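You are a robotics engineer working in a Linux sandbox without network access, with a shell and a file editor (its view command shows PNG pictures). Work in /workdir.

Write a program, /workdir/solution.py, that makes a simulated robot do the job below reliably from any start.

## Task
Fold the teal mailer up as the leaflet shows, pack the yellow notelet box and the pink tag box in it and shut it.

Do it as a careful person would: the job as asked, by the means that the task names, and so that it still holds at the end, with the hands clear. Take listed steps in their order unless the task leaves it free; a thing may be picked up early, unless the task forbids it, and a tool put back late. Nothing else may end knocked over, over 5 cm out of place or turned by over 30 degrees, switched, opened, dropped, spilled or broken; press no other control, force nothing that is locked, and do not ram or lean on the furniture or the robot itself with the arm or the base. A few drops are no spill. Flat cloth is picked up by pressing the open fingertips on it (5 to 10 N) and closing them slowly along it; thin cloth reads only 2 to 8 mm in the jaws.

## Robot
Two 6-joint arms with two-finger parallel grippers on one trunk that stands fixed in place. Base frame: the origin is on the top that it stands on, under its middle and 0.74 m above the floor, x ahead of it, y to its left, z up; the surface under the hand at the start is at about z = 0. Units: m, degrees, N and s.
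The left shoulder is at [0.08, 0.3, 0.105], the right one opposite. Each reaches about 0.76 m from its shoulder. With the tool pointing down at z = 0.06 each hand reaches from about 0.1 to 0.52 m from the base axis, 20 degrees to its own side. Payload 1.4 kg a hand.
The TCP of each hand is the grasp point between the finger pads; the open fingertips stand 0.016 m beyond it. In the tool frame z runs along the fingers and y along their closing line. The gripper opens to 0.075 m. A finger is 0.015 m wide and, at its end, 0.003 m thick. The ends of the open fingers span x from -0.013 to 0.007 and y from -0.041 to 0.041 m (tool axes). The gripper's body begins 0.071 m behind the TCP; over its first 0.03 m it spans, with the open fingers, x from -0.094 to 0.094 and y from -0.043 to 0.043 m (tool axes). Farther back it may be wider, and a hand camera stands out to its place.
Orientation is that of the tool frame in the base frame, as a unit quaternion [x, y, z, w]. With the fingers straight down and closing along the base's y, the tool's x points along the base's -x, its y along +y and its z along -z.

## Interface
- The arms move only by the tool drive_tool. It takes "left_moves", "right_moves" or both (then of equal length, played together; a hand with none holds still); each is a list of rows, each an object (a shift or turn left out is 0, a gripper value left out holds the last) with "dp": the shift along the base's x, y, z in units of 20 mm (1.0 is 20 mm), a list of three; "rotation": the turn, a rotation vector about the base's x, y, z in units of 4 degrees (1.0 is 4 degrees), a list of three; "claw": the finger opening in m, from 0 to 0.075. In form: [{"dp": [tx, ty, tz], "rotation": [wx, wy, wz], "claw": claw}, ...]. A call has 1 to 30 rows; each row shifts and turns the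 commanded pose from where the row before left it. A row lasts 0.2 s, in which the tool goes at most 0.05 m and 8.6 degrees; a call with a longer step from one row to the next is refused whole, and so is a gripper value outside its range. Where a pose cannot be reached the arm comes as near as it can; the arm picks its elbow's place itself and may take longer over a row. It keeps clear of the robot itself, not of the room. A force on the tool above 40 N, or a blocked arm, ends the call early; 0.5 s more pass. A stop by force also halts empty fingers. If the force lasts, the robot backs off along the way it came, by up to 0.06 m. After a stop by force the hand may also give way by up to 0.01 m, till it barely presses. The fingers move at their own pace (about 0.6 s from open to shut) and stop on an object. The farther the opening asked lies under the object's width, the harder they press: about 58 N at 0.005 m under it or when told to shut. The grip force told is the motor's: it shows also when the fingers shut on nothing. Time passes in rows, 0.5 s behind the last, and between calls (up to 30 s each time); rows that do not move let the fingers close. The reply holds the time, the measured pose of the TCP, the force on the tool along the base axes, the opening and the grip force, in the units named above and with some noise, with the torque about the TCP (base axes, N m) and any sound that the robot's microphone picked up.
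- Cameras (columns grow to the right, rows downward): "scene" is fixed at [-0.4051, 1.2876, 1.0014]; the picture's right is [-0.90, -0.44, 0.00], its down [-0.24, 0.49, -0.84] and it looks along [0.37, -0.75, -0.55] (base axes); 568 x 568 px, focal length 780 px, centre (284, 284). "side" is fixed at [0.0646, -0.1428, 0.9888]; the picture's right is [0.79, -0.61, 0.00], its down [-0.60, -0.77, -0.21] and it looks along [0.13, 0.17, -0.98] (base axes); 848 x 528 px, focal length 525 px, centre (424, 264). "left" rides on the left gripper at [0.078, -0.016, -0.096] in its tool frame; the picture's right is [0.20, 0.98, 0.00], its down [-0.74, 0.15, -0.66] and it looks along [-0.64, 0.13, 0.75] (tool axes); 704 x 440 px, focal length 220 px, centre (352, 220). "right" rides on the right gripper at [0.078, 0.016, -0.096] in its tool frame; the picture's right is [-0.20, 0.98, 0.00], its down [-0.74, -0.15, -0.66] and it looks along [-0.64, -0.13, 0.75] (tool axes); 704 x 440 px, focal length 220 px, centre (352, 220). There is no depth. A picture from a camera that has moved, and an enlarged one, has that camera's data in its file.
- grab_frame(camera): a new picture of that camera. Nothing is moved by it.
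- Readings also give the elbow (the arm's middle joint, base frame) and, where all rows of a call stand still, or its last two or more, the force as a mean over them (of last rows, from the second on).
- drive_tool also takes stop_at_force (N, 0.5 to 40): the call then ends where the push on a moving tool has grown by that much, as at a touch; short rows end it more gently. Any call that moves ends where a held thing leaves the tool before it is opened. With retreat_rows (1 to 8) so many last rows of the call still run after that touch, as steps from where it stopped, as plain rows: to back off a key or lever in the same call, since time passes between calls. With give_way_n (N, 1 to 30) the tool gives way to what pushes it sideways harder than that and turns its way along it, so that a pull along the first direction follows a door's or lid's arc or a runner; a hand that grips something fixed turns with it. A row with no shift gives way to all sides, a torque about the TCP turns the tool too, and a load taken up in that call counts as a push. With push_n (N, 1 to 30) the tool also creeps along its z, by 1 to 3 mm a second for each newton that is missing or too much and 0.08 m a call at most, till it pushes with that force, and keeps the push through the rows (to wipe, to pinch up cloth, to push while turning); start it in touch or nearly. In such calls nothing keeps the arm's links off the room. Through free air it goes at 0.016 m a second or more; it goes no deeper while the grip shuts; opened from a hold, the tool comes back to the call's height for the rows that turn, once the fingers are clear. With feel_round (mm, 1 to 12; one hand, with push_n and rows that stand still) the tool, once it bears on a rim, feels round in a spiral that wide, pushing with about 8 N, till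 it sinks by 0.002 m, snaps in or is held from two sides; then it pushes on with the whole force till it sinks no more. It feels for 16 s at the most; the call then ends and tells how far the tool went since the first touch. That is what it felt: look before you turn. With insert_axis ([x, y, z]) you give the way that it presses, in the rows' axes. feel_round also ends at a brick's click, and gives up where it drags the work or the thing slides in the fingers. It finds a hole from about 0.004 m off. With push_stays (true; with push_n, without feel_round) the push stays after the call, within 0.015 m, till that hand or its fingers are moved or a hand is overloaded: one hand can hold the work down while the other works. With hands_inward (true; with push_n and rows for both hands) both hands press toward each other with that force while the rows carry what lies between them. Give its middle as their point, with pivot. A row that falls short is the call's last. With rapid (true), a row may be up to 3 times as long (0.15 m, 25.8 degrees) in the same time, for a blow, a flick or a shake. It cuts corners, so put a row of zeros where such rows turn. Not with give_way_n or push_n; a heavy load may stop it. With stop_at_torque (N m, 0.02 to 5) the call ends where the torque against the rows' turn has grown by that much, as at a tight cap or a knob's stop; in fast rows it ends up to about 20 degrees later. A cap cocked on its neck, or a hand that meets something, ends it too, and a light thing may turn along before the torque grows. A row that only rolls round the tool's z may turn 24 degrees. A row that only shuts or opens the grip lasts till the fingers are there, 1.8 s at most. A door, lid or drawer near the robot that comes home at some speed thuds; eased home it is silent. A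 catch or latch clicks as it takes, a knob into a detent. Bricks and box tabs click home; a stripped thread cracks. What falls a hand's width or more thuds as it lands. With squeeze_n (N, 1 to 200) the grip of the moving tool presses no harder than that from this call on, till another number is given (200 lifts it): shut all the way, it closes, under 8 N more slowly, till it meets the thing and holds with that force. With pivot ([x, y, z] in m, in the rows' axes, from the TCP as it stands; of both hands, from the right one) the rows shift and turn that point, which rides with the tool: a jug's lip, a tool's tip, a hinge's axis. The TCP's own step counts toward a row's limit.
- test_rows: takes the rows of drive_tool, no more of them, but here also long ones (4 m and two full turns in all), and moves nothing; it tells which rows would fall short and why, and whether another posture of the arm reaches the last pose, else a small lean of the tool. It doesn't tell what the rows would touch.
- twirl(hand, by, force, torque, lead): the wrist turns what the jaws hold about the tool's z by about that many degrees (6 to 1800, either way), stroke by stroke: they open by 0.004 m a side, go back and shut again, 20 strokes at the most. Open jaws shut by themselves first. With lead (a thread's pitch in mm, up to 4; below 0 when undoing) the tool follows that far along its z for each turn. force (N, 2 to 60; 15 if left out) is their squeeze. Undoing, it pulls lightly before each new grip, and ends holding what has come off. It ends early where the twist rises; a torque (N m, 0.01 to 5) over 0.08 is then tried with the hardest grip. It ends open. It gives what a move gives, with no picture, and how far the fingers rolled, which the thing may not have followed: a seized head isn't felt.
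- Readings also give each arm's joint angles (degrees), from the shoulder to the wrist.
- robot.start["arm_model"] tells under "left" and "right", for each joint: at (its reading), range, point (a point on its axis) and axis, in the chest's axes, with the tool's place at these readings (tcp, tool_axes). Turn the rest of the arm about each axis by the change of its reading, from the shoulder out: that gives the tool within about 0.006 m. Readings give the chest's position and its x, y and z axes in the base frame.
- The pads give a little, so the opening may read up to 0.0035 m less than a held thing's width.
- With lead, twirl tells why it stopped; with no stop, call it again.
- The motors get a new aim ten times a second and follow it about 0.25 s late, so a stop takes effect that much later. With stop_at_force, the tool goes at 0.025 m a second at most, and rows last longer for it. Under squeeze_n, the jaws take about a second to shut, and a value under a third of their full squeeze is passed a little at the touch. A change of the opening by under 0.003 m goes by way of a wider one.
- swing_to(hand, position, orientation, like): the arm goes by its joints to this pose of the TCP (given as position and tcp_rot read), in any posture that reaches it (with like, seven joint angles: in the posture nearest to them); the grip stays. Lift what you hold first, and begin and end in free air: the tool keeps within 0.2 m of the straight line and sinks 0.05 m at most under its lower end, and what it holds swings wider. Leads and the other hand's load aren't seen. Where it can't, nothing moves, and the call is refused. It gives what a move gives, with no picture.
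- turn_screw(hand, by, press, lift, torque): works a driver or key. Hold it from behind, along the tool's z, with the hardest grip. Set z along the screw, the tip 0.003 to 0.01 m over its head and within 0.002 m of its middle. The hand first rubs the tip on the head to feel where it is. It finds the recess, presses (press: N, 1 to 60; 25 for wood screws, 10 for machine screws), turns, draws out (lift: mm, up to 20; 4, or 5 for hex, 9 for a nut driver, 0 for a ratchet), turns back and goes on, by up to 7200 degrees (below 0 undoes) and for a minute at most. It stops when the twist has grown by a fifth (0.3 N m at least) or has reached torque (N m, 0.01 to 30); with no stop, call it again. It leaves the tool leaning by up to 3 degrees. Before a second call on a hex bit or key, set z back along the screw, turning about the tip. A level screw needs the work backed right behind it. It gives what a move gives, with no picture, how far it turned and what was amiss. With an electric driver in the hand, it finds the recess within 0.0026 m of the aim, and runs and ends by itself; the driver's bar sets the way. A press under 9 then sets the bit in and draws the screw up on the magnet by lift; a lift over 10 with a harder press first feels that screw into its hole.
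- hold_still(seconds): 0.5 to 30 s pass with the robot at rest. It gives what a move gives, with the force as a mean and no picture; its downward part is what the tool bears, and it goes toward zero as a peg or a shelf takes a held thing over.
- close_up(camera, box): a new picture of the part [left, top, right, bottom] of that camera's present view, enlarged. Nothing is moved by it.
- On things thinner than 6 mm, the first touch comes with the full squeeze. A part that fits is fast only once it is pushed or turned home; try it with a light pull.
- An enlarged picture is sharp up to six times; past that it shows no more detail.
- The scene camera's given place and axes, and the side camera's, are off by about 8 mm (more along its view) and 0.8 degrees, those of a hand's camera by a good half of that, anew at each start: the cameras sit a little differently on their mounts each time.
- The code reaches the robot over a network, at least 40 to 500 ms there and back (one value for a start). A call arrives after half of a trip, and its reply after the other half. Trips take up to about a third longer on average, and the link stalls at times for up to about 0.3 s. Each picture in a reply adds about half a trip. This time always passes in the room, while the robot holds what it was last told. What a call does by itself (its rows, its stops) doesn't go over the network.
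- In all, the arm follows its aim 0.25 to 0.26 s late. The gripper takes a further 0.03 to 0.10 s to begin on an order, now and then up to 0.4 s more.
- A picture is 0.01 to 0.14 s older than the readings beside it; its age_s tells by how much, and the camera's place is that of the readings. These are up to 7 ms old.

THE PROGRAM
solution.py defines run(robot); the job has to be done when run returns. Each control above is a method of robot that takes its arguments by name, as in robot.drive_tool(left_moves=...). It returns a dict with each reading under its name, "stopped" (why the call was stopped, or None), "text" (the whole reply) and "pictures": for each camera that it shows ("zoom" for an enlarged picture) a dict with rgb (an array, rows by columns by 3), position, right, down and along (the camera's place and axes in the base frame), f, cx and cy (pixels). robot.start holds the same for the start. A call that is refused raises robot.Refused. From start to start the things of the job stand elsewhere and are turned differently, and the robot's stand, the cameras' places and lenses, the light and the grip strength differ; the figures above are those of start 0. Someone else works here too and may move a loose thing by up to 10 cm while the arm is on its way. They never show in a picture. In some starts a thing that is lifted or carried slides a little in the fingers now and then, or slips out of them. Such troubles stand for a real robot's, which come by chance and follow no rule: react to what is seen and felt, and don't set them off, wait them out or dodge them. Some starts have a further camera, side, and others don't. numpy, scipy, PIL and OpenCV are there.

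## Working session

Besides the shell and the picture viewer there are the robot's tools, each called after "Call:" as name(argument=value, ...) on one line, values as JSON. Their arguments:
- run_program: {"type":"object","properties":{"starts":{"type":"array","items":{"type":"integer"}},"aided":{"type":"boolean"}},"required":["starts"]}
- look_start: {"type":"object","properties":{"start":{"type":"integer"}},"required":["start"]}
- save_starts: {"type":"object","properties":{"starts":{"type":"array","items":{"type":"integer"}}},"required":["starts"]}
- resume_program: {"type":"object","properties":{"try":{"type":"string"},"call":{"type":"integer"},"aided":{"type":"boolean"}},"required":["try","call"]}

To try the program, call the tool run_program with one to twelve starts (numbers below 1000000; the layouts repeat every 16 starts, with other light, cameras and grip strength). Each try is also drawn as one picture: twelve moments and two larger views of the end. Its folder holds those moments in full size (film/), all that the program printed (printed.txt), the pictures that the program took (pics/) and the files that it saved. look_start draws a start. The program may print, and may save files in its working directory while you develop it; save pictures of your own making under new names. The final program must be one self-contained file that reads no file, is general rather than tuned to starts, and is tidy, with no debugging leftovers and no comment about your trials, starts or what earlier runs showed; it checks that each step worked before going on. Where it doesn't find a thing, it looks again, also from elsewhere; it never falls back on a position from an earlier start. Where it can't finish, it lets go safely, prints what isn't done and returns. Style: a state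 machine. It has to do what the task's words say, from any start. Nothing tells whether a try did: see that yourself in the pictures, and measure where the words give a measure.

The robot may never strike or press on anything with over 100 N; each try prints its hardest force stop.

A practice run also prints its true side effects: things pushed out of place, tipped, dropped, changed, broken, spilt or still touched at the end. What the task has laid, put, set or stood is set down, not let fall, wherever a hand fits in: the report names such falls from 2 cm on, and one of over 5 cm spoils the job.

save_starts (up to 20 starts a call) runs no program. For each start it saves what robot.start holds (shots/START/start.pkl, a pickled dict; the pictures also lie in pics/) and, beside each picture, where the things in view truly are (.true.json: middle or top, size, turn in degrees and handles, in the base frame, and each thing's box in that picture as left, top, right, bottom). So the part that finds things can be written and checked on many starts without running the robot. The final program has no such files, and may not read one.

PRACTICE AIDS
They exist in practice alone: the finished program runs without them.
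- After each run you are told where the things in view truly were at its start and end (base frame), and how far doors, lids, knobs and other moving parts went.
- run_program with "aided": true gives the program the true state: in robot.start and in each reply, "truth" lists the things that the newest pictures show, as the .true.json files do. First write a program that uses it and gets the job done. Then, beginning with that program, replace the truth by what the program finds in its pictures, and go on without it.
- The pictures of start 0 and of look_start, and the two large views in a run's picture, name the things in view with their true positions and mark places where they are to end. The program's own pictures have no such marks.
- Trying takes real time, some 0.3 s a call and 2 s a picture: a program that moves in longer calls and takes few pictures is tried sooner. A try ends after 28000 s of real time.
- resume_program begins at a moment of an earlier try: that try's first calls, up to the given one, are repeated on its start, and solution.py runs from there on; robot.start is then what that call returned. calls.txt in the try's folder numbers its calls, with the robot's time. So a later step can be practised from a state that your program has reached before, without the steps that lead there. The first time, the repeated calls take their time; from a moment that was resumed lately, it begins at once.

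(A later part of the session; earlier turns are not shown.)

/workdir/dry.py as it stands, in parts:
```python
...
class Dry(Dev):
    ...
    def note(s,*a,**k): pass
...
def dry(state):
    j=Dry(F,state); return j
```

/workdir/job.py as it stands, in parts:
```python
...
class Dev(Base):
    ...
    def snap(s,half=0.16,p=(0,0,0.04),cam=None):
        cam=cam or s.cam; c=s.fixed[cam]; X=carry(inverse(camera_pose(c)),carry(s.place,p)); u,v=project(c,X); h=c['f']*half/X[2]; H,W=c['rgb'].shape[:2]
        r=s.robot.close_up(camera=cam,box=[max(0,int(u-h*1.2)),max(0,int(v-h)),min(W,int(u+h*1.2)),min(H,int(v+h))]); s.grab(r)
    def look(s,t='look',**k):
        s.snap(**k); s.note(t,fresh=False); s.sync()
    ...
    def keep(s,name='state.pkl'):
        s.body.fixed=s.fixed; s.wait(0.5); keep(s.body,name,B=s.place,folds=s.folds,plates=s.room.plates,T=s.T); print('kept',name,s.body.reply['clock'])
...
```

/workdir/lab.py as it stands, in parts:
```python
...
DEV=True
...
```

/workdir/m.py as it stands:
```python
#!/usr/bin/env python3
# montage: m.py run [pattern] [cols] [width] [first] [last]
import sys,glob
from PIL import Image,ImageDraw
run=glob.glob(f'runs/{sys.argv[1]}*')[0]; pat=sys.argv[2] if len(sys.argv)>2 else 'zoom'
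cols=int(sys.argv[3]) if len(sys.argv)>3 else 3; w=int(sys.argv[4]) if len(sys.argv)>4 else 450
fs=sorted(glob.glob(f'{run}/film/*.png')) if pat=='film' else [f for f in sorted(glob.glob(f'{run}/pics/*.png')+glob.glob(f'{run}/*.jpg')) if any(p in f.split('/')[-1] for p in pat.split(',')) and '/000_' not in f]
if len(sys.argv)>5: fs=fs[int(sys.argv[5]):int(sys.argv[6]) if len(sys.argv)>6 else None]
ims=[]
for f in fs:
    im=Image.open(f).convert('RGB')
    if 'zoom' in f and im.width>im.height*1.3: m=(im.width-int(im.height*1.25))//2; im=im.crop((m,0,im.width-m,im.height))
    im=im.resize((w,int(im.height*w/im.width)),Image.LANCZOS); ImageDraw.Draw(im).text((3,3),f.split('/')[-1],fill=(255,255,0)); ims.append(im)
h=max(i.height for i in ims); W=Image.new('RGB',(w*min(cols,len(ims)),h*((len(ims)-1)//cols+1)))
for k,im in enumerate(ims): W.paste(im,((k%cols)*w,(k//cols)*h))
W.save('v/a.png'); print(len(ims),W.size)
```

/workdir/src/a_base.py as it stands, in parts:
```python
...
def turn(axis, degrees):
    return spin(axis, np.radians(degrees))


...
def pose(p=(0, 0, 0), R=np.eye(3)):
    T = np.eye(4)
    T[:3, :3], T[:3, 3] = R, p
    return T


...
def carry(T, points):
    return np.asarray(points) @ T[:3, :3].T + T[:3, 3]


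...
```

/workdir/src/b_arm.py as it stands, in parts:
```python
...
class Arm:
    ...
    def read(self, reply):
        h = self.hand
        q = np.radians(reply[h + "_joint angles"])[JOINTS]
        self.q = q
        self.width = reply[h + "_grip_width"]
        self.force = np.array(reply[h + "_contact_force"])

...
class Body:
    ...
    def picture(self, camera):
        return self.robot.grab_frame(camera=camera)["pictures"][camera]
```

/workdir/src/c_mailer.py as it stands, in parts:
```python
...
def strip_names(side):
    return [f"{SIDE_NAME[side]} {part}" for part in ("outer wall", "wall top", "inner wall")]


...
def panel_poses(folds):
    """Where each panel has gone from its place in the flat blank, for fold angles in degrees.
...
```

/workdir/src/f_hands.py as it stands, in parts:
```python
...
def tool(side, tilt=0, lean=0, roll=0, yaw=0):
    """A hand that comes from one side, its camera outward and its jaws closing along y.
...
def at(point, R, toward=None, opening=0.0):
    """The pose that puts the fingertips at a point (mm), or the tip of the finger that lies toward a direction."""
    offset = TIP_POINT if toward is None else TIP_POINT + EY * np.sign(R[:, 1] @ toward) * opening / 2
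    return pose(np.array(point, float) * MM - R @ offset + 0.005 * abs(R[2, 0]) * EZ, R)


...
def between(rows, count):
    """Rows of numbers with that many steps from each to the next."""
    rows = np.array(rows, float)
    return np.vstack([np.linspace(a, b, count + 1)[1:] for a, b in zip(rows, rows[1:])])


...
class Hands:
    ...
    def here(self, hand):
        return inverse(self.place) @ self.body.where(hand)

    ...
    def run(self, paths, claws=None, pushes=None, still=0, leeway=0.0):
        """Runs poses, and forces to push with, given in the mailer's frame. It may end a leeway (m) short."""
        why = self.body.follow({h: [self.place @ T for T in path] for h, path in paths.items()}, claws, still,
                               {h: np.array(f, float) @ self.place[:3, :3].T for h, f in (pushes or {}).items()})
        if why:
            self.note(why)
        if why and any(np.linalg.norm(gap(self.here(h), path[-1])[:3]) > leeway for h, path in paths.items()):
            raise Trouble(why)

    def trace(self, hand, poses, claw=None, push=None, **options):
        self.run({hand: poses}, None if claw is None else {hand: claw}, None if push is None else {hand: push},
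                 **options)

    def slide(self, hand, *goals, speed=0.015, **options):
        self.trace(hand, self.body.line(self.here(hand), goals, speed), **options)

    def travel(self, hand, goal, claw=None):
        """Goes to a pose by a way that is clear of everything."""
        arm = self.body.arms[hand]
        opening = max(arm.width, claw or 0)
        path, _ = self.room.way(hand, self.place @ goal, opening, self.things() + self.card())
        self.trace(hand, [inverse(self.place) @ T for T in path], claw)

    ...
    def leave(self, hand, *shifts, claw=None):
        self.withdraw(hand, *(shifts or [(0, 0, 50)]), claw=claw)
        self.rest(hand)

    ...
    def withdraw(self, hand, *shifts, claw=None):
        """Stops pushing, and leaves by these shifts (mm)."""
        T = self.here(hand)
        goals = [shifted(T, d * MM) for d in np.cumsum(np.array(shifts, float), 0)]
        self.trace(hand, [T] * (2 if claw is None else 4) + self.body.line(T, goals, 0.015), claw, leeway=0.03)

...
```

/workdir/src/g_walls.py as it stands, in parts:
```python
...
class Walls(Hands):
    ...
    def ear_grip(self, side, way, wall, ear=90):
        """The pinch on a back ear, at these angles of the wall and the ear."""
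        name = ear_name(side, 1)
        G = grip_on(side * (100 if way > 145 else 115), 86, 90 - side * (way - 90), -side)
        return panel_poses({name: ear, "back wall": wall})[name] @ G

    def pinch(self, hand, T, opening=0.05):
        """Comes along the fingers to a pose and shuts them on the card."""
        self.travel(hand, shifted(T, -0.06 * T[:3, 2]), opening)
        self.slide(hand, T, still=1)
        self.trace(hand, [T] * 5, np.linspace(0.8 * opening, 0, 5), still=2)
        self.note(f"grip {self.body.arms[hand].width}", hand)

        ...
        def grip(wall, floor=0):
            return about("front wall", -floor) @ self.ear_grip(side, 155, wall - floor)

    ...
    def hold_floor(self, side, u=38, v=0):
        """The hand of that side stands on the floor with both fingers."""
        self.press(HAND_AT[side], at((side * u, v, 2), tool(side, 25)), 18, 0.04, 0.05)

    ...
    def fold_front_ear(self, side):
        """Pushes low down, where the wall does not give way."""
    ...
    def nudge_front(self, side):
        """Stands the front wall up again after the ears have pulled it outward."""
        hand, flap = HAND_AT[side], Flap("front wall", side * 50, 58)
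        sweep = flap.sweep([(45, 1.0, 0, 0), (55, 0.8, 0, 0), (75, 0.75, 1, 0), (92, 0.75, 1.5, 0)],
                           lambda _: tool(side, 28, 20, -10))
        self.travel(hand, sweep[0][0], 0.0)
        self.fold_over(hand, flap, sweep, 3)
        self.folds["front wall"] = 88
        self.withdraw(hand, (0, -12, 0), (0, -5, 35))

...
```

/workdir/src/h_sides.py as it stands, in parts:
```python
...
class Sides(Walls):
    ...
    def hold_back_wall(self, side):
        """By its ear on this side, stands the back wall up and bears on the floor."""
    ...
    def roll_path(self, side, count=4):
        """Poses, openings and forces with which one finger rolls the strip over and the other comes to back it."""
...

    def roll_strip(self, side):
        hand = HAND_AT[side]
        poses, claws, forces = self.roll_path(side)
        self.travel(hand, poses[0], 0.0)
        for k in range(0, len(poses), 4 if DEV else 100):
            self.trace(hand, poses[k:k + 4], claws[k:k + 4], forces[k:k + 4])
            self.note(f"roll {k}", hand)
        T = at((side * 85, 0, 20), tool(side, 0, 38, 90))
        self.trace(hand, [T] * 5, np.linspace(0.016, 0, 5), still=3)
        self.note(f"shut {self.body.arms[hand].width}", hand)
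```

View /workdir/v/a.png

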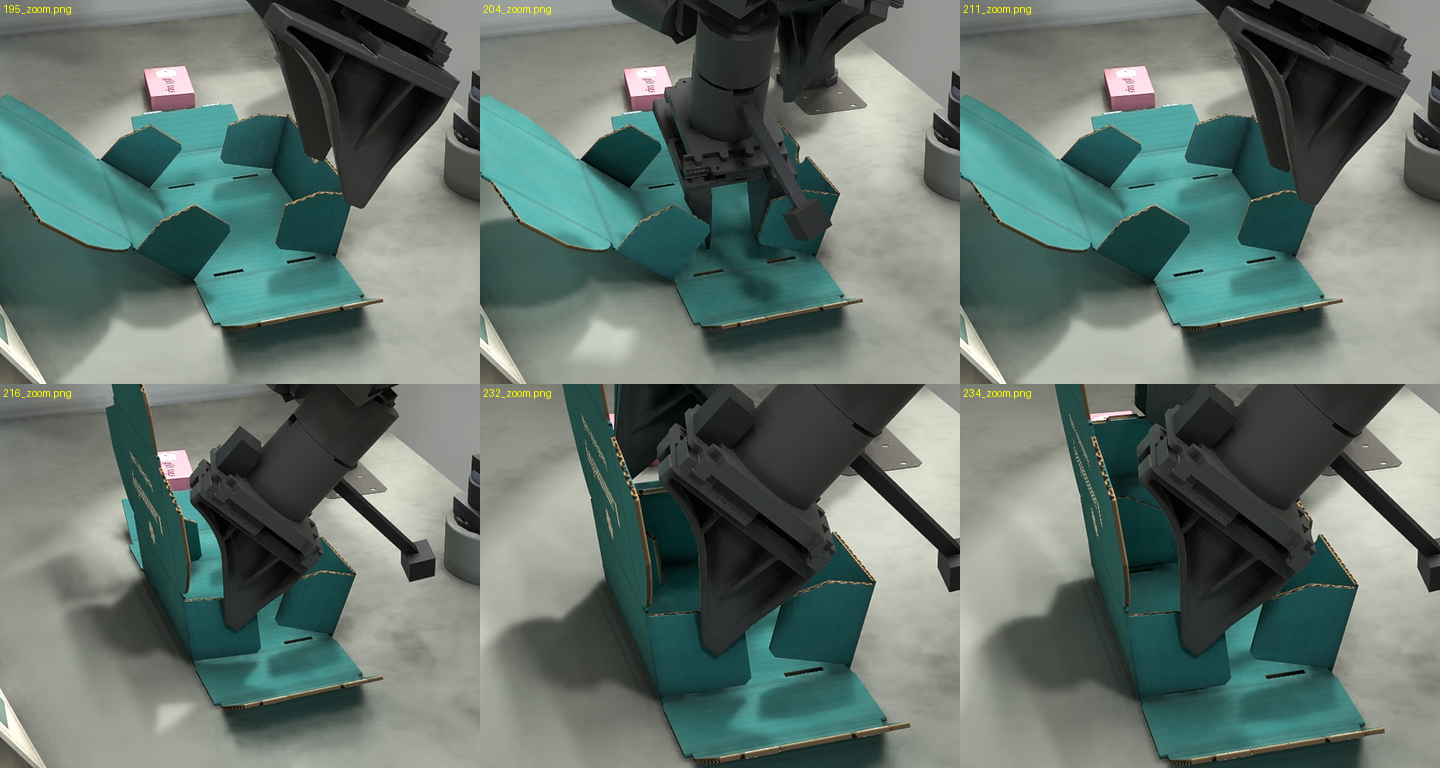

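```bash
cd /workdir && python3 - <<'E'
import re
s=open('src/g_walls.py').read()
s=s.replace("[(45, 1.0, 0, 0), (55, 0.8, 0, 0), (75, 0.75, 1, 0), (92, 0.75, 1.5, 0)]","[(35, 1.25, 0, 0), (35, 0.95, 0, 0), (55, 0.8, 0, 0), (75, 0.75, 1, 0), (92, 0.75, 1.5, 0)]")
s=s.replace("lambda _: tool(side, 28, 20, -10))","lambda _: tool(side, 24, 24, -10))")
open('src/g_walls.py','w').write(s)
s=open('src/h_sides.py').read()
s=s.replace('''            self.note(f"roll {k}", hand)
''','''            self.note(f"roll {k} w{self.body.arms[hand].width * 1000:.0f}", hand)
            if k >= 20: self.body.picture("left"); self.body.picture("right")
''')
open('src/h_sides.py','w').write(s)
E
cat > d1.py <<'E'
from dry import *
j=dry('046_start6/s4.pkl'); j.folds['front wall']=73; j.body.picture=lambda c:None
j.hold_floor(-1); j.fingers=True; j.nudge_front(1); j.fingers=False; j.leave('right'); j.leave('left')
j.hold_back_wall(-1); j.roll_strip(1)
E
python3 d1.py
```

```text
   travel/nudge_front right 17 post=7@16
   fold_over/nudge_front right 16 post=7@0 f:front wall=1@11
   fold_over/nudge_front right 4 f:front wall=1@2
```

```bash
cd /workdir && sed -i 's/\[(35, 1.25, 0, 0), (35, 0.95, 0, 0)/[(45, 1.2, 0, 0), (40, 0.95, 0, 0)/' src/g_walls.py && python3 d1.py
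```

```text
   fold_over/nudge_front right 16 f:front wall=1@11
   fold_over/nudge_front right 4 f:front wall=1@2
```

Call:
resume_program(try="046_start6", call=152, aided=true)

```text
start 6: the program crashed; ended at 460 s after 42 calls; force stops 0; side effects: order box left back ear is still touched; order box right side is still touched; order box right inner is still touched; picture: runs/048_start6/film.png
truly, at the start (base frame, m): teal mailer middle [0.148, 0.029, 0.002], turned -102.0 degrees; yellow notelet box middle [0.258, 0.342, 0.009], turned -118.0 degrees; teal mailer inside top [0.152, 0.028, 0.003], turned -102.0 degrees; pink tag box middle [0.237, -0.314, 0.009], turned 84.0 degrees; teal mailer left lid wing middle [0.335, 0.09, 0.002], turned to 0.0 degrees (shut 90.0, open 0.0); teal mailer right lid wing middle [0.295, -0.102, 0.002], turned to 0.0 degrees (shut 90.0, open 0.0); teal mailer left back ear middle [0.253, 0.119, 0.002], turned to 0.0 degrees (shut 90.0, open 0.0); teal mailer left inner wall middle [0.185, 0.206, 0.002], turned to 0.0 degrees (shut 90.0, open 0.0); teal mailer left wall top middle [0.179, 0.175, 0.002], turned to 0.0 degrees (shut 90.0, open 0.0); teal mailer left outer wall middle [0.172, 0.144, 0.002], turned to -0.0 degrees (shut 90.0, open 0.0); teal mailer tuck flap middle [0.393, -0.022, 0.002], turned to -0.0 degrees (shut 90.0, open 0.0); teal mailer right back ear middle [0.208, -0.096, 0.002], turned to 0.0 degrees (shut 90.0, open 0.0); mailer leaflet middle [0.556, 0.011, 0.133], turned -80.0 degrees; teal mailer lid middle [0.314, -0.006, 0.002], turned to -0.0 degrees (shut 90.0, open 0.0); teal mailer right inner wall middle [0.111, -0.149, 0.002], turned to 0.0 degrees (shut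 90.0, open 0.0); teal mailer back wall middle [0.232, 0.011, 0.002], turned to -0.0 degrees (shut 90.0, open 0.0)
truly, at the end (base frame, m): teal mailer middle [0.247, -0.003, 0.002], turned -91.0 degrees; yellow notelet box middle [0.258, 0.342, 0.009], turned -118.0 degrees; teal mailer inside top [0.251, -0.003, 0.003], turned -91.0 degrees; pink tag box middle [0.237, -0.314, 0.009], turned 84.0 degrees; teal mailer right inner wall middle [0.246, -0.08, 0.038], turned to 129.4 degrees (shut 90.0, open 0.0); teal mailer right outer wall middle [0.245, -0.091, 0.031], turned to 90.4 degrees (shut 90.0, open 0.0); teal mailer right wall top middle [0.246, -0.089, 0.062], turned to 35.1 degrees (shut 90.0, open 0.0); teal mailer left back ear middle [0.282, 0.086, 0.03], turned to 77.7 degrees (shut 90.0, open 0.0); teal mailer right back ear middle [0.279, -0.089, 0.03], turned to 90.0 degrees (shut 90.0, open 0.0); teal mailer right front ear middle [0.213, -0.088, 0.03], turned to 90.0 degrees (shut 90.0, open 0.0); teal mailer left front ear middle [0.216, 0.082, 0.03], turned to 90.5 degrees (shut 90.0, open 0.0); teal mailer left outer wall middle [0.249, 0.114, 0.002], turned to 0.4 degrees (shut 90.0, open 0.0); teal mailer left wall top middle [0.25, 0.147, 0.002], turned to 1.9 degrees (shut 90.0, open 0.0); teal mailer left lid wing middle [0.312, 0.094, 0.115], turned to 0.1 degrees (shut 90.0, open 0.0); teal mailer left inner wall middle [0.25, 0.174, 0.017], turned to 29.1 degrees (shut 90.0, open 0.0); teal mailer right lid wing middle [0.309, -0.103, 0.115], turned to -1.2 degrees (shut 90.0, open 0.0)
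truly, parts that move: teal mailer left lid wing turns from 90 (shut) to 0 (open) degrees: 0 at the start, 0 to 0.1 on the way, 0.1 at the end; teal mailer right lid wing turns from 90 (shut) to 0 (open) degrees: 0 at the start, -1.3 to 0 on the way, -1.2 at the end; teal mailer left back ear turns from 90 (shut) to 0 (open) degrees: 0 at the start, 0 to 90.6 on the way, 77.7 at the end; teal mailer left inner wall turns from 90 (shut) to 0 (open) degrees: 0 at the start, 0 to 29.1 on the way, 29.1 at the end; teal mailer left wall top turns from 90 (shut) to 0 (open) degrees: 0 at the start, 0 to 1.9 on the way, 1.9 at the end; teal mailer left outer wall turns from 90 (shut) to 0 (open) degrees: -0 at the start, -0 to 0.6 on the way, 0.4 at the end; teal mailer tuck flap turns from 90 (shut) to 0 (open) degrees: -0 at the start, -0 to -0 on the way, -0 at the end; teal mailer right back ear turns from 90 (shut) to 0 (open) degrees: 0 at the start, 0 to 109.6 on the way, 90 at the end
390s look | liw29 lbe91 rbe96 riw22 lfe91 rfe90 B 0,0,0
409s over | bw40 fw92 B 0,0,0 [ 48 -59  43] [ 3 -4 -1]
412s nudged | liw29 lbe91 rbe96 lfe91 bw40 fw89 rfe90 B 0,0,0
424s look | liw29 lbe91 rbe96 riw22 lfe91 rfe90 B 0,0,0
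432s grip 0.0021 | lbe89 fw88 B 5,0,1 [-86  57  44] [-1 -2  0]
436s held | liw29 lbe75 rbe96 lfe91 bw86 fw88 rfe90 B 6,2,2
kept s5.pkl 437.5
441s roll 0 w0 | lfe90 B 0,1,-0 [224  -2   2] [1 0 1]
442s roll 4 w0 | riw23 B 0,1,-0 [203  -1   0] [5 2 3]
444s roll 8 w0 | lbe76 riw35 rwtt8 row10 B -2,1,-1 [183  -1  38] [ 0  0 -3]
445s roll 12 w0 | lbe77 riw40 rwtt11 row31 B -2,0,-1 [150   0  80] [2 1 0]
447s roll 16 w9 | lbe79 riw42 row58 B -4,-3,-3 [108  -1  99] [1 0 1]
449s roll 20 w50 | lbe80 riw52 rwtt15 row81 B -6,-5,-5 [75  5 82] [ 1 -1  4]
451s roll 24 w60 | riw85 rwtt16 row84 B -6,-5,-5 [68  9 52] [0 0 3]
453s roll 28 w52 | lbe79 rbe101 riw107 rwtt14 row83 B -5,-4,-5 [69  8 38] [ 0 -1  4]
455s roll 32 w38 | lbe78 rbe110 riw118 rwtt6 row90 B -4,-2,-3 tilt2 [68 12 41] [ 3 -3  8]
457s roll 36 w26 | rbe90 riw139 rwtt13 B -3,-2,-3 [75  7 28] [0 1 0]
460s stopped in row 4 (right hand): the held thing left the tool; the commanded pose is now the measured one | riw129 rwtt35 B -3,-2,-3
Traceback (most recent call last):
  File "solution.py", line 6, in run
    j.hold_back_wall(-1); j.look('held'); j.keep('s5.pkl'); j.roll_strip(1); j.snap(0.12); j.withdraw('right',(0,-30,45),claw=0.03); j.look('rolled',half=.12)
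                                                            ~~~~~~~~~~~~^^^
  File "/workdir/src/h_sides.py", line 39, in roll_strip
    self.trace(hand, poses[k:k + 4], claws[k:k + 4], forces[k:k + 4])
    ~~~~~~~~~~^^^^^^^^^^^^^^^^^^^^^^^^^^^^^^^^^^^^^^^^^^^^^^^^^^^^^^^
  File "/workdir/src/f_hands.py", line 88, in trace
    self.run({hand: poses}, None if claw is None else {hand: claw}, None if push is None else {hand: push},
    ~~~~~~~~^^^^^^^^^^^^^^^^^^^^^^^^^^^^^^^^^^^^^^^^^^^^^^^^^^^^^^^^^^^^^^^^^^^^^^^^^^^^^^^^^^^^^^^^^^^^^^^
  File "/workdir/src/f_hands.py", line 85, in run
    raise Trouble(why)
lab.Trouble: stopped in row 4 (right hand): the held thing left the tool; the commanded pose is now the measured one
```

```bash
cd /workdir && python3 m.py 048 left,right 4 400
```

```text
10 (1600, 750)
```

View /workdir/v/a.png

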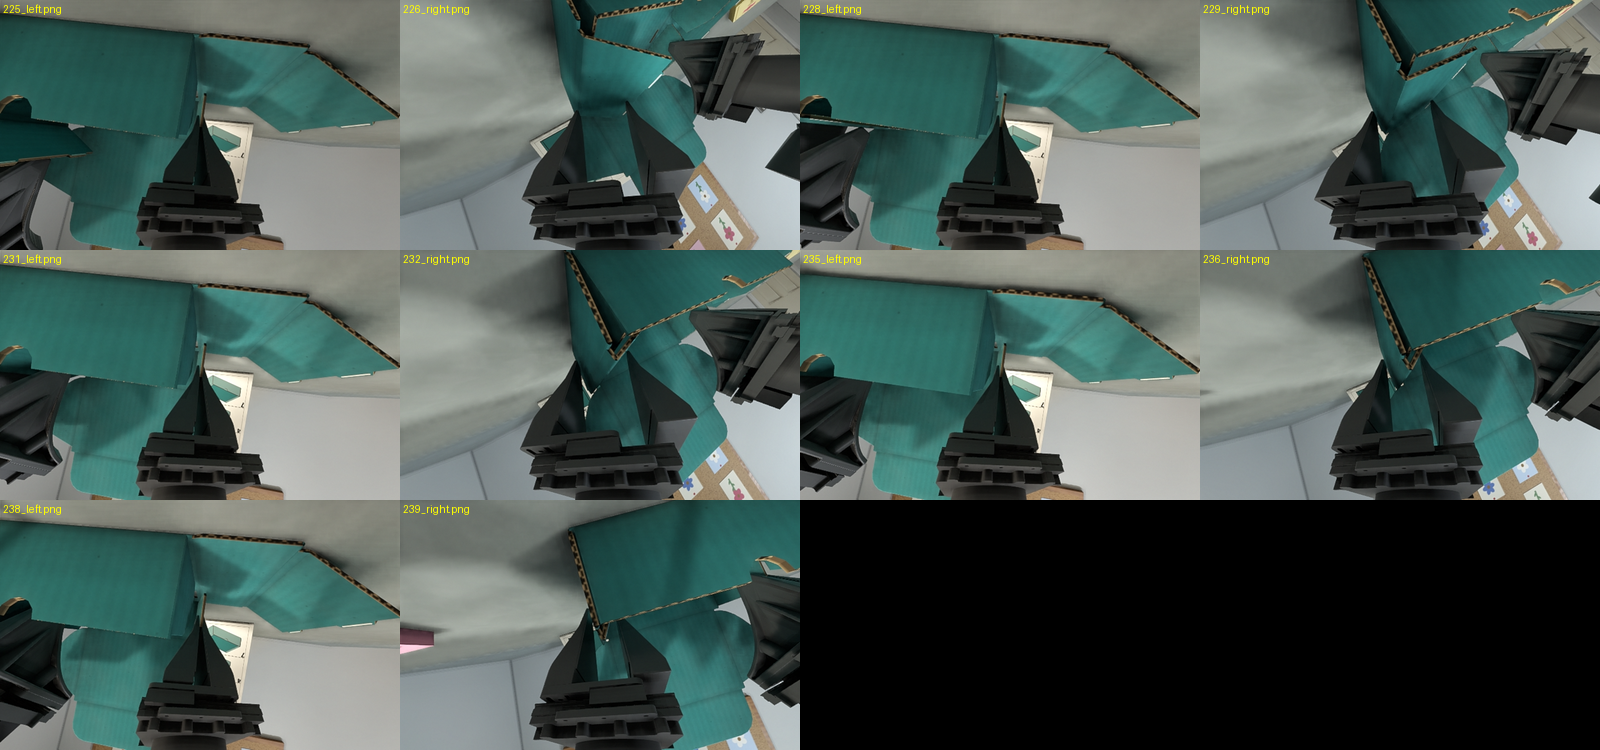

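```bash
cd /workdir && python3 - <<'E'
s=open('src/h_sides.py').read()
a=s.index("    def roll_strip")
s=s[:a]+'''    def roll_strip(self, side):
        hand = HAND_AT[side]
        poses, claws, forces = self.roll_path(side)
        self.travel(hand, poses[0], 0.0)
        self.trace(hand, poses[:24], claws[:24], forces[:24])
        for k in range(24, len(poses), 4):
            self.trace(hand, poses[k:k + 4], claws[k:k + 4], forces[k:k + 4], leeway=0.1)
            self.note(f"roll {k} w{self.body.arms[hand].width * 1000:.0f} {self.body.arms['left'].force}", hand)
        T = at((side * 85, 0, 20), tool(side, 0, 38, 90))
        self.trace(hand, [T] * 5, np.linspace(0.016, 0, 5), still=3, leeway=0.1)
        self.note(f"shut {self.body.arms[hand].width} {self.body.arms['left'].force}", hand)
'''
open('src/h_sides.py','w').write(s)
s=open('src/f_hands.py').read()
s=s.replace('''        if why:
            self.note(why)
''','''        if why:
            self.note(why)
        if DEV and "sound" in str(self.body.reply.keys()): print("SOUND", [v for k, v in self.body.reply.items() if "sound" in k])
''')
open('src/f_hands.py','w').write(s)
E
cat > solution.py <<'E'
import sys; sys.path.insert(0,'/workdir')
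from job import *
def run(robot):
  j=Dev(robot,'046_start6/s4.pkl'); j.look(); j.folds['front wall']=73
  j.hold_floor(-1); j.nudge_front(1); j.leave('right'); j.leave('left'); j.look()
  j.hold_back_wall(-1); j.look('held'); j.roll_strip(1); print(j.body.reply['text'][-300:]); j.snap(0.12)
  T=j.here('right')
  for f in (5,10,15):
    j.trace('right',[T]*3,0.0,-f*EZ,leeway=.1); j.note(f'pull {f} {j.body.arms["right"].width}','right')
  j.withdraw('right',(0,-30,45),claw=0.03); j.look('rolled',half=.12); j.keep('s6.pkl')
E
```

```text
(no output)
```

Call:
resume_program(try="046_start6", call=152, aided=true)

```text
start 6: the program ran to its end; ended at 463 s after 33 calls; force stops 0; side effects: order box left back ear is still touched; order box right roll is still touched; order box right inner is still touched; picture: runs/049_start6/film.png
truly, at the start (base frame, m): teal mailer middle [0.148, 0.029, 0.002], turned -102.0 degrees; yellow notelet box middle [0.258, 0.342, 0.009], turned -118.0 degrees; teal mailer inside top [0.152, 0.028, 0.003], turned -102.0 degrees; pink tag box middle [0.237, -0.314, 0.009], turned 84.0 degrees; teal mailer left lid wing middle [0.335, 0.09, 0.002], turned to 0.0 degrees (shut 90.0, open 0.0); teal mailer right lid wing middle [0.295, -0.102, 0.002], turned to 0.0 degrees (shut 90.0, open 0.0); teal mailer left back ear middle [0.253, 0.119, 0.002], turned to 0.0 degrees (shut 90.0, open 0.0); teal mailer left inner wall middle [0.185, 0.206, 0.002], turned to 0.0 degrees (shut 90.0, open 0.0); teal mailer left wall top middle [0.179, 0.175, 0.002], turned to 0.0 degrees (shut 90.0, open 0.0); teal mailer left outer wall middle [0.172, 0.144, 0.002], turned to -0.0 degrees (shut 90.0, open 0.0);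 teal mailer tuck flap middle [0.393, -0.022, 0.002], turned to -0.0 degrees (shut 90.0, open 0.0); teal mailer right back ear middle [0.208, -0.096, 0.002], turned to 0.0 degrees (shut 90.0, open 0.0); mailer leaflet middle [0.556, 0.011, 0.133], turned -80.0 degrees; teal mailer lid middle [0.314, -0.006, 0.002], turned to -0.0 degrees (shut 90.0, open 0.0); teal mailer right inner wall middle [0.111, -0.149, 0.002], turned to 0.0 degrees (shut 90.0, open 0.0); teal mailer back wall middle [0.232, 0.011, 0.002], turned to -0.0 degrees (shut 90.0, open 0.0)
truly, at the end (base frame, m): teal mailer middle [0.244, -0.003, 0.003], turned -92.0 degrees; yellow notelet box middle [0.258, 0.342, 0.009], turned -118.0 degrees; teal mailer inside top [0.248, -0.003, 0.004], turned -92.0 degrees; pink tag box middle [0.237, -0.314, 0.009], turned 84.0 degrees; teal mailer left back ear middle [0.282, 0.085, 0.031], turned to 78.9 degrees (shut 90.0, open 0.0); teal mailer right wall top middle [0.24, -0.109, 0.062], turned to 32.7 degrees (shut 90.0, open 0.0); teal mailer right inner wall middle [0.241, -0.081, 0.06], turned to 85.9 degrees (shut 90.0, open 0.0); teal mailer right front ear middle [0.209, -0.087, 0.032], turned to 88.8 degrees (shut 90.0, open 0.0); teal mailer left front ear middle [0.215, 0.083, 0.03], turned to 90.4 degrees (shut 90.0, open 0.0); teal mailer left outer wall middle [0.249, 0.114, 0.002], turned to 0.9 degrees (shut 90.0, open 0.0); teal mailer right outer wall middle [0.24, -0.101, 0.031], turned to 70.4 degrees (shut 90.0, open 0.0); teal mailer left wall top middle [0.25, 0.146, 0.002], turned to 1.9 degrees (shut 90.0, open 0.0); teal mailer right back ear middle [0.274, -0.09, 0.033], turned to 88.4 degrees (shut 90.0, open 0.0); teal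 mailer left lid wing middle [0.312, 0.094, 0.115], turned to 0.1 degrees (shut 90.0, open 0.0); teal mailer left inner wall middle [0.251, 0.174, 0.017], turned to 29.0 degrees (shut 90.0, open 0.0); teal mailer right lid wing middle [0.305, -0.103, 0.117], turned to -1.2 degrees (shut 90.0, open 0.0)
truly, parts that move: teal mailer left lid wing turns from 90 (shut) to 0 (open) degrees: 0 at the start, 0 to 0.1 on the way, 0.1 at the end; teal mailer right lid wing turns from 90 (shut) to 0 (open) degrees: 0 at the start, -1.3 to 0 on the way, -1.2 at the end; teal mailer left back ear turns from 90 (shut) to 0 (open) degrees: 0 at the start, 0 to 90.6 on the way, 78.9 at the end; teal mailer left inner wall turns from 90 (shut) to 0 (open) degrees: 0 at the start, 0 to 29.1 on the way, 29 at the end; teal mailer left wall top turns from 90 (shut) to 0 (open) degrees: 0 at the start, 0 to 1.9 on the way, 1.9 at the end; teal mailer left outer wall turns from 90 (shut) to 0 (open) degrees: -0 at the start, -0 to 0.9 on the way, 0.9 at the end; teal mailer tuck flap turns from 90 (shut) to 0 (open) degrees: -0 at the start, -0 to -0 on the way, -0 at the end; teal mailer right back ear turns from 90 (shut) to 0 (open) degrees: 0 at the start, 0 to 96.4 on the way, 88.4 at the end
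390s look | liw29 lbe91 rbe96 riw22 lfe91 rfe90 B 0,0,0
409s over | bw40 fw92 B 0,0,0 [ 48 -59  44] [ 3 -3 -1]
424s look | liw29 lbe91 rbe96 riw22 lfe91 rfe90 B 0,0,0
431s grip 0.002 | lbe89 fw88 B 4,0,0 [-87  57  44] [-1 -2  0]
436s held | liw29 lbe75 rbe96 lfe91 bw86 fw88 rfe90 B 5,3,2
445s roll 24 w60 [-0.5 -0.5  7.4] | lbe78 riw75 lfe90 rwtt16 row90 B -4,-4,-3 [67  8 55] [0 0 4]
447s roll 28 w53 [-0.9 -0.7  7.8] | riw117 rwtt15 row88 B -4,-4,-3 [75  7 32] [1 0 3]
448s roll 32 w38 [-0.6 -0.2  6.7] | rbe89 riw134 rwtt14 row89 B -3,-4,-3 [77  4 26] [-1  1  0]
450s roll 36 w26 [-0.2 -0.2  8.3] | lbe77 rbe90 riw133 rwtt26 row90 B -2,-3,-2 [79  3 24] [ 0  0 -1]
452s roll 40 w18 [-0.4 -0.6  6.9] | riw131 rwtt33 B -1,-3,-2 [80  3 24] [1 0 1]
455s shut 0.0079 [-1.2 -0.6  7.8] | lbe76 riw123 rwtt56 B -0,-1,-1 [85  6 22] [-2  1  3]
ight_grasp_force: 57.1
right_joint angles: [62.9, -10.8, 0.0, 137.3, 28.6, 122.2, 58.0]
right_elbow: [0.0487, -0.3252, 0.3671]
right joints allow a turn about the tool's z of: [60.0, -190.0]
chest position: [-0.0, 0.0002, 0.1049]
chest axes: [[1.0, 0.0, 0.0001], [0.0, 1.0, 0.0], [-0.0001, 0.0, 1.0]]
456s pull 5 0.0079 | rwtt57 B -0,-1,-1 [85  5 22] [-1 -1  6]
457s pull 10 0.0079 | riw122 B -0,-1,-1 [84  3 20] [-2 -1 11]
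459s pull 15 0.0079 |  B -0,-1,-1 [85  2 20] [-4  0 12]
461s rolled | liw29 lbe79 rbe88 riw86 lfe90 rwtt33 row72 rfe89 B -2,-6,-4 tilt1
kept s6.pkl 462.6
```

```bash
cd /workdir
cat > src/h_sides.py <<'E'


# ---------------------------------------------------------------- side walls

def rocked(side, angle):
    """The motion that lifts this side of the mailer about the other side's lower edge."""
    pivot = -side * SIDE_FOLD * MM * EX
    R = turn(EY, -side * angle)
    return pose(pivot - R @ pivot, R)


class Sides(Walls):
    """Rolls the side strips over the ears."""

    def hold_back_wall(self, side):
        """By its ear on this side, stands the back wall up and bears on the floor. Returns the grip."""
        hand, wall = HAND_AT[side], self.folds["back wall"]
        self.pinch(hand, self.ear_grip(side, 135, wall))
        angles = np.r_[np.arange(wall, 86, 3), 86, 86, 86]
        grips = [self.ear_grip(side, 135, a, np.interp(a, (wall, 86), (90, 78))) for a in angles]
        self.trace(hand, grips, push=np.outer(np.interp(angles, (wall, 86), (3, 6)), -EZ))
        self.folds["back wall"] = 88
        return grips[-1]

    def roll_path(self, side, count=4):
        """Poses, openings and forces with which one finger rolls the strip over and the other comes to back it."""
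        outer, top, inner = strip_names(side)
        poses, claws, forces = [], [], []
        # the angles of the outer wall, its top and the inner wall, the way out along it, tilt, opening and force
        for angle, rim, liner, reach, tilt, claw, force in between(
                [(0, 0, 0, 192, 52, 0, 0), (15, 5, 5, 190, 48, 0, 1), (40, 7, 6, 188, 38, 0, 1), (65, 7, 6, 186, 28, 10, 1),
                 (88, 10, 8, 182, 28, 45, 2), (92, 30, 10, 180, 28, 55, 3), (92, 75, 10, 184, 28, 60, 2),
                 (92, 95, 20, 189, 26, 52, 3), (92, 95, 45, 189, 18, 38, 2), (91, 92, 68, 190, 8, 26, 1),
                 (90, 90, 82, 191, 0, 18, 1)], count):
            T = panel_poses({outer: angle, top: rim, inner: liner})[inner]
            point = carry(T, np.array([side * reach, 0, 0]) * MM) / MM
            lean = np.interp(angle, (15, 65), (5, 38))
            poses.append(at(point, tool(side, tilt, lean, 90), -side * EX, claw * MM))
            claws.append(claw * MM)
            forces.append(force * T[:3, 2])
        return poses, claws, forces

    def roll_strip(self, side, grip):
        """The other hand rocks the mailer by its grip, so that a finger gets under the strip."""
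        hand, holder = HAND_AT[side], HAND_AT[-side]
        poses, claws, forces = self.roll_path(side)
        under = tool(side, 52, 5, 90)
        self.travel(hand, at((side * 232, 0, 12), under), 0.0)
        self.trace(holder, [rocked(side, a) @ grip for a in (2, 4, 6, 8, 8)], push=-2 * EZ)
        self.note("rocked", holder)
        self.slide(hand, at((side * 222, 0, 3), under), at((side * 190, 0, 3), under), speed=0.01)
        self.trace(holder, [rocked(side, a) @ grip for a in (6, 4, 2, 0, 0)], push=np.outer((2, 3, 5, 7, 7), -EZ))
        self.note("under", hand)
        for k in range(0, len(poses), 4):
            self.trace(hand, poses[k:k + 4], claws[k:k + 4], forces[k:k + 4], leeway=0.1)
            self.note(f"roll {k} w{self.body.arms[hand].width * 1000:.0f}", hand)
        T = at((side * 85, 0, 20), tool(side, 0, 38, 90))
        self.trace(hand, [T] * 5, np.linspace(0.016, 0, 5), still=3, leeway=0.1)
        self.note(f"shut {self.body.arms[hand].width}", hand)
E
cat > solution.py <<'E'
import sys; sys.path.insert(0,'/workdir')
from job import *
def go(j):
  j.look(); j.fold_front_ear(1); j.leave('right'); j.leave('left'); j.look()
  j.hold_floor(1); j.fold_front_ear(-1); j.look('ears'); j.nudge_front(-1); j.leave('left'); j.leave('right'); j.look(); j.keep('s4.pkl')
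  G=j.hold_back_wall(-1); j.look('held'); j.roll_strip(1,G); j.snap(0.12)
  j.withdraw('right',(0,-30,45),claw=0.03); j.look('rolled',half=.12); j.keep('s6.pkl')
def run(robot): go(Dev(robot,'045_start6/s3.pkl'))
E
cat > d1.py <<'E'
from dry import *
import sys,solution
solution.go(dry(sys.argv[1]))
E
python3 d1.py 045_start6/s3.pkl; head -20 runs/046_start6/printed.txt
```

```text
   fold_over/fold_front_ear/go right 28 base=8@9
   fold_over/fold_front_ear/go left 28 base=8@9
   travel/roll_strip/go right 10 upper=8@9 pink tag box=9@9
   roll_strip/go right 6 upper=9@0 pink tag box=5@1
283s look | lbe91 rbe96 lfe-15 bw40 fw88 rfe-15 B 0,0,0
289s 0 [122 -72  17] | rfe-10 B 0,0,0 [121 -72  12] [-1 -2  0]
291s 4 [123 -52  18] | rfe18 B 0,0,0 [124 -51  13] [ 0 -2  1]
292s 8 [115 -33  18] | rfe46 B 0,0,0 [118 -32  11] [ 1 -2 -1]
294s 12 [ 98 -22  17] | fw87 rfe76 B 0,0,0 [ 99 -21  12] [ 1 -2 -1]
295s 16 [ 78 -20  16] | rfe106 B 0,0,0 [ 79 -21  11] [ 1 -2 -1]
297s 20 [ 60 -29  15] | fw83 rfe142 B 0,0,0 [ 60 -31  13] [ 2  0 -1]
298s 24 [ 48 -45  15] | fw79 rfe172 B 0,0,0 [ 45 -46  13] [0 3 0]
303s ear | lbe91 rbe96 lfe-15 bw40 fw79 rfe90 B 0,0,0
310s seat 57.6 -0.5 |  B 0,0,0 [178   0   3] [ 7 -2  1]
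317s lifted True | riw53 rwtt15 B 0,0,0 [144   1  55] [ 6 -1  5]
321s strip | lbe91 rbe96 riw23 lfe-15 rwtt3 bw40 fw79 rfe90 B 0,0,0
331s look | lbe91 rbe96 riw23 lfe-15 rwtt3 rfe90 B 0,0,0
339s look | lbe91 rbe96 riw23 lfe-15 rwtt3 bw40 fw79 rfe90 B 0,0,0
347s 0 [-122  -74   14] | riw22 lfe-6 fw82 B 0,0,0 [-124  -73    9] [ 1 -2  1]
348s 4 [-123  -54   18] | lfe17 fw87 B 0,0,0 [-125  -53   15] [ 1 -3  1]
350s 8 [-115  -36   21] | lfe46 B 0,0,0 [-120  -35   15] [-2 -1 -1]
351s 12 [-98 -24  23] | lfe76 fw85 B 0,0,0 [-101  -23   18] [-2 -1 -2]
353s 16 [-78 -23  22] | lfe107 B 0,0,0 [-81 -23  19] [-1 -2  0]
354s 20 [-60 -31  20] | lfe148 fw81 B 0,0,0 [-60 -35  18] [-2  0 -1]
```

```bash
cd /workdir && python3 - <<'E'
s=open('src/h_sides.py').read()
s=s.replace("[(0, 0, 0, 192, 52, 0, 0), (15, 5, 5, 190, 48, 0, 1), (40, 7, 6, 188, 38, 0, 1)","[(5, 0, 0, 195, 42, 0, 0), (18, 3, 3, 195, 42, 0, 1), (40, 7, 6, 190, 38, 0, 1)")
s=s.replace("under = tool(side, 52, 5, 90)","under = tool(side, 42, 5, 90)")
s=s.replace("(2, 4, 6, 8, 8)","(2, 4, 6, 8, 10, 10)").replace("for a in (6, 4, 2, 0, 0)], push=np.outer((2, 3, 5, 7, 7)","for a in (8, 6, 4, 2, 0, 0)], push=np.outer((2, 3, 4, 5, 7, 7)")
s=s.replace("self.slide(hand, at((side * 222, 0, 3), under), at((side * 190, 0, 3), under), speed=0.01)","self.slide(hand, at((side * 195, 0, 10), under), speed=0.01)")
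s=s.replace("at((side * 232, 0, 12), under)","at((side * 228, 0, 14), under)")
open('src/h_sides.py','w').write(s)
E
python3 d1.py 045_start6/s3.pkl
```

```text
   fold_over/fold_front_ear/go right 28 base=8@9
   fold_over/fold_front_ear/go left 28 base=8@9
   travel/roll_strip/go right 8 upper=6@7
   roll_strip/go right 4 upper=7@0
```

Call:
resume_program(try="045_start6", call=99, aided=true)

```text
start 6: the program ran to its end; ended at 411 s after 58 calls; force stops 0; side effects: order box left back ear is still touched; picture: runs/050_start6/film.png
truly, at the start (base frame, m): teal mailer middle [0.148, 0.029, 0.002], turned -102.0 degrees; yellow notelet box middle [0.258, 0.342, 0.009], turned -118.0 degrees; teal mailer inside top [0.152, 0.028, 0.003], turned -102.0 degrees; pink tag box middle [0.237, -0.314, 0.009], turned 84.0 degrees; teal mailer left lid wing middle [0.335, 0.09, 0.002], turned to 0.0 degrees (shut 90.0, open 0.0); teal mailer right lid wing middle [0.295, -0.102, 0.002], turned to 0.0 degrees (shut 90.0, open 0.0); teal mailer left back ear middle [0.253, 0.119, 0.002], turned to 0.0 degrees (shut 90.0, open 0.0); teal mailer left inner wall middle [0.185, 0.206, 0.002], turned to 0.0 degrees (shut 90.0, open 0.0); teal mailer left wall top middle [0.179, 0.175, 0.002], turned to 0.0 degrees (shut 90.0, open 0.0); teal mailer left outer wall middle [0.172, 0.144, 0.002], turned to -0.0 degrees (shut 90.0, open 0.0); teal mailer tuck flap middle [0.393, -0.022, 0.002], turned to -0.0 degrees (shut 90.0, open 0.0); teal mailer right back ear middle [0.208, -0.096, 0.002], turned to 0.0 degrees (shut 90.0, open 0.0); mailer leaflet middle [0.556, 0.011, 0.133], turned -80.0 degrees; teal mailer lid middle [0.314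, -0.006, 0.002], turned to -0.0 degrees (shut 90.0, open 0.0); teal mailer right inner wall middle [0.111, -0.149, 0.002], turned to 0.0 degrees (shut 90.0, open 0.0); teal mailer back wall middle [0.232, 0.011, 0.002], turned to -0.0 degrees (shut 90.0, open 0.0)
truly, at the end (base frame, m): teal mailer middle [0.248, 0.0, 0.002], turned -94.0 degrees; yellow notelet box middle [0.258, 0.342, 0.009], turned -118.0 degrees; teal mailer inside top [0.252, -0.001, 0.003], turned -94.0 degrees; pink tag box middle [0.237, -0.314, 0.009], turned 84.0 degrees; teal mailer left back ear middle [0.287, 0.084, 0.031], turned to 85.4 degrees (shut 90.0, open 0.0); teal mailer right wall top middle [0.242, -0.085, 0.061], turned to 70.4 degrees (shut 90.0, open 0.0); teal mailer left front ear middle [0.221, 0.085, 0.03], turned to 93.7 degrees (shut 90.0, open 0.0); teal mailer left outer wall middle [0.256, 0.117, 0.002], turned to 0.7 degrees (shut 90.0, open 0.0); teal mailer right front ear middle [0.21, -0.083, 0.03], turned to 89.5 degrees (shut 90.0, open 0.0); teal mailer right inner wall middle [0.243, -0.08, 0.033], turned to 104.7 degrees (shut 90.0, open 0.0); teal mailer right outer wall middle [0.242, -0.089, 0.031], turned to 89.5 degrees (shut 90.0, open 0.0); teal mailer left wall top middle [0.258, 0.149, 0.002], turned to 0.0 degrees (shut 90.0, open 0.0); teal mailer left lid wing middle [0.316, 0.094, 0.115], turned to 0.1 degrees (shut 90.0, open 0.0); teal mailer right back ear middle [0.276, -0.087, 0.031], turned to 89.5 degrees (shut 90.0, open 0.0); teal mailer right lid wing middle [0.304, -0.102, 0.115], turned to -0.4 degrees (shut 90.0, open 0.0); teal mailer back wall middle [0.306, -0.004, 0.031], turned to 86.9 degrees (shut 90.0, open 0.0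)
truly, parts that move: teal mailer left lid wing turns from 90 (shut) to 0 (open) degrees: 0 at the start, 0 to 0.1 on the way, 0.1 at the end; teal mailer right lid wing turns from 90 (shut) to 0 (open) degrees: 0 at the start, -1.4 to 0 on the way, -0.4 at the end; teal mailer left back ear turns from 90 (shut) to 0 (open) degrees: 0 at the start, 0 to 90.6 on the way, 85.4 at the end; teal mailer left inner wall turns from 90 (shut) to 0 (open) degrees: 0 at the start, 0 to 0 on the way, 0 at the end; teal mailer left wall top turns from 90 (shut) to 0 (open) degrees: 0 at the start, 0 to 0 on the way, 0 at the end; teal mailer left outer wall turns from 90 (shut) to 0 (open) degrees: -0 at the start, -0 to 10 on the way, 0.7 at the end; teal mailer tuck flap turns from 90 (shut) to 0 (open) degrees: -0 at the start, -0 to -0 on the way, -0 at the end; teal mailer right back ear turns from 90 (shut) to 0 (open) degrees: 0 at the start, 0 to 96.4 on the way, 89.5 at the end
283s look | lbe91 rbe96 lfe-15 bw40 fw88 rfe-15 B 0,0,0
297s over | fw83 rfe161 B 0,0,0 [ 51 -39  11] [0 2 0]
313s look | lbe91 rbe96 lfe-15 rfe93 B 0,0,0
333s over | lfe164 B 0,0,0 [-51 -41  13] [2 3 1]
338s ears | lbe91 rbe96 lfe94 bw40 fw83 rfe93 B 0,0,0
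350s over | fw92 rfe92 B 0,0,0 [-48 -60  41] [-2 -6  0]
367s look | lbe91 rbe96 lfe94 rfe92 B 1,0,0
kept s4.pkl 368.6
376s grip 0.0022 | lbe89 fw88 B 5,0,0 [-85  58  46] [-1 -1  0]
380s held | lbe75 rbe96 lfe94 bw86 fw88 rfe92 B 6,2,2
385s rocked | lbe78 low10 bw87 B 1,3,-1 tilt10 [-99  30  31] [ 0 -1  5]
388s under | lbe80 riw6 rwtt7 row11 bw86 B 3,4,-1 tilt1 [194   1   7] [4 1 0]
390s roll 0 w0 | lbe82 riw9 rwtt10 row16 B 2,3,-2 tilt1 [190  -3  38] [1 2 0]
391s roll 4 w0 | lbe83 row40 B 0,1,-3 tilt1 [160  -1  74] [2 1 2]
393s roll 8 w9 | lbe86 riw6 rwtt6 row66 bw87 B -3,-2,-6 tilt1 [126   1  93] [1 0 1]
395s roll 12 w45 | lbe87 riw5 row90 B -4,-4,-7 tilt1 [101   5  83] [ 2 -1  1]
396s roll 16 w55 | lbe88 riw12 rwtt29 row91 rfe94 B -7,-5,-9 tilt1 [90  5 75] [4 0 3]
398s roll 20 w60 | riw9 rwtt82 row90 B -8,-6,-9 [74  8 51] [1 0 3]
400s roll 24 w52 | rbe94 riw25 rwtt99 rfe93 B -8,-5,-9 [73  9 35] [1 0 5]
401s stopped in row 4 (right hand): the held thing left the tool; the commanded pose is now the measured one | lbe85 rbe90 riw46 rwtt97 row88 rfe89 B -5,0,-5
401s roll 28 w41 |  B -5,0,-5 [78 14 31] [-2  0  2]
403s roll 32 w25 | lbe86 riw58 rwtt98 row89 B -6,-2,-7 [74  5 28] [2 1 2]
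404s roll 36 w21 | rbe89 riw63 B -5,-3,-7 [76  2 27] [2 1 2]
407s shut 0.0117 | rbe90 riw104 rwtt71 row90 rfe90 B -6,-1,-6 [78  5 29] [ 0 -2 10]
409s rolled | lbe85 rbe90 riw105 lfe94 rwtt70 row90 bw87 rfe90 B -6,-1,-6
kept s6.pkl 410.9
```

```bash
cd /workdir && tail -8 runs/050_start6/calls.txt | cut -c1-250; ls runs/050_start6 runs/050_start6/pics | tail -30 | tr '\n' ' '; python3 m.py 050 zoom 2 700 -2; grep -rl -i "click" runs/050_start6 runs/049_start6 --include=*.txt --include=*.json
```

```text
150 401.4 s drive_tool
151 402.9 s drive_tool
152 404.4 s drive_tool
153 406.9 s drive_tool
154 407.0 s close_up
155 409.4 s drive_tool
156 409.6 s close_up
157 410.9 s hold_still
runs/050_start6: calls.txt film film.png pics printed.txt s4.pkl s6.pkl solution.py  runs/050_start6/pics: 136_zoom.json 136_zoom.png 150_zoom.json 150_zoom.png 159_zoom.json 159_zoom.png 172_zoom.json 172_zoom.png 179_zoom.json 179_zoom.png 196_zoom.json 196_zoom.png 198_zoom.json 198_zoom.png 2 (1400, 560)
```

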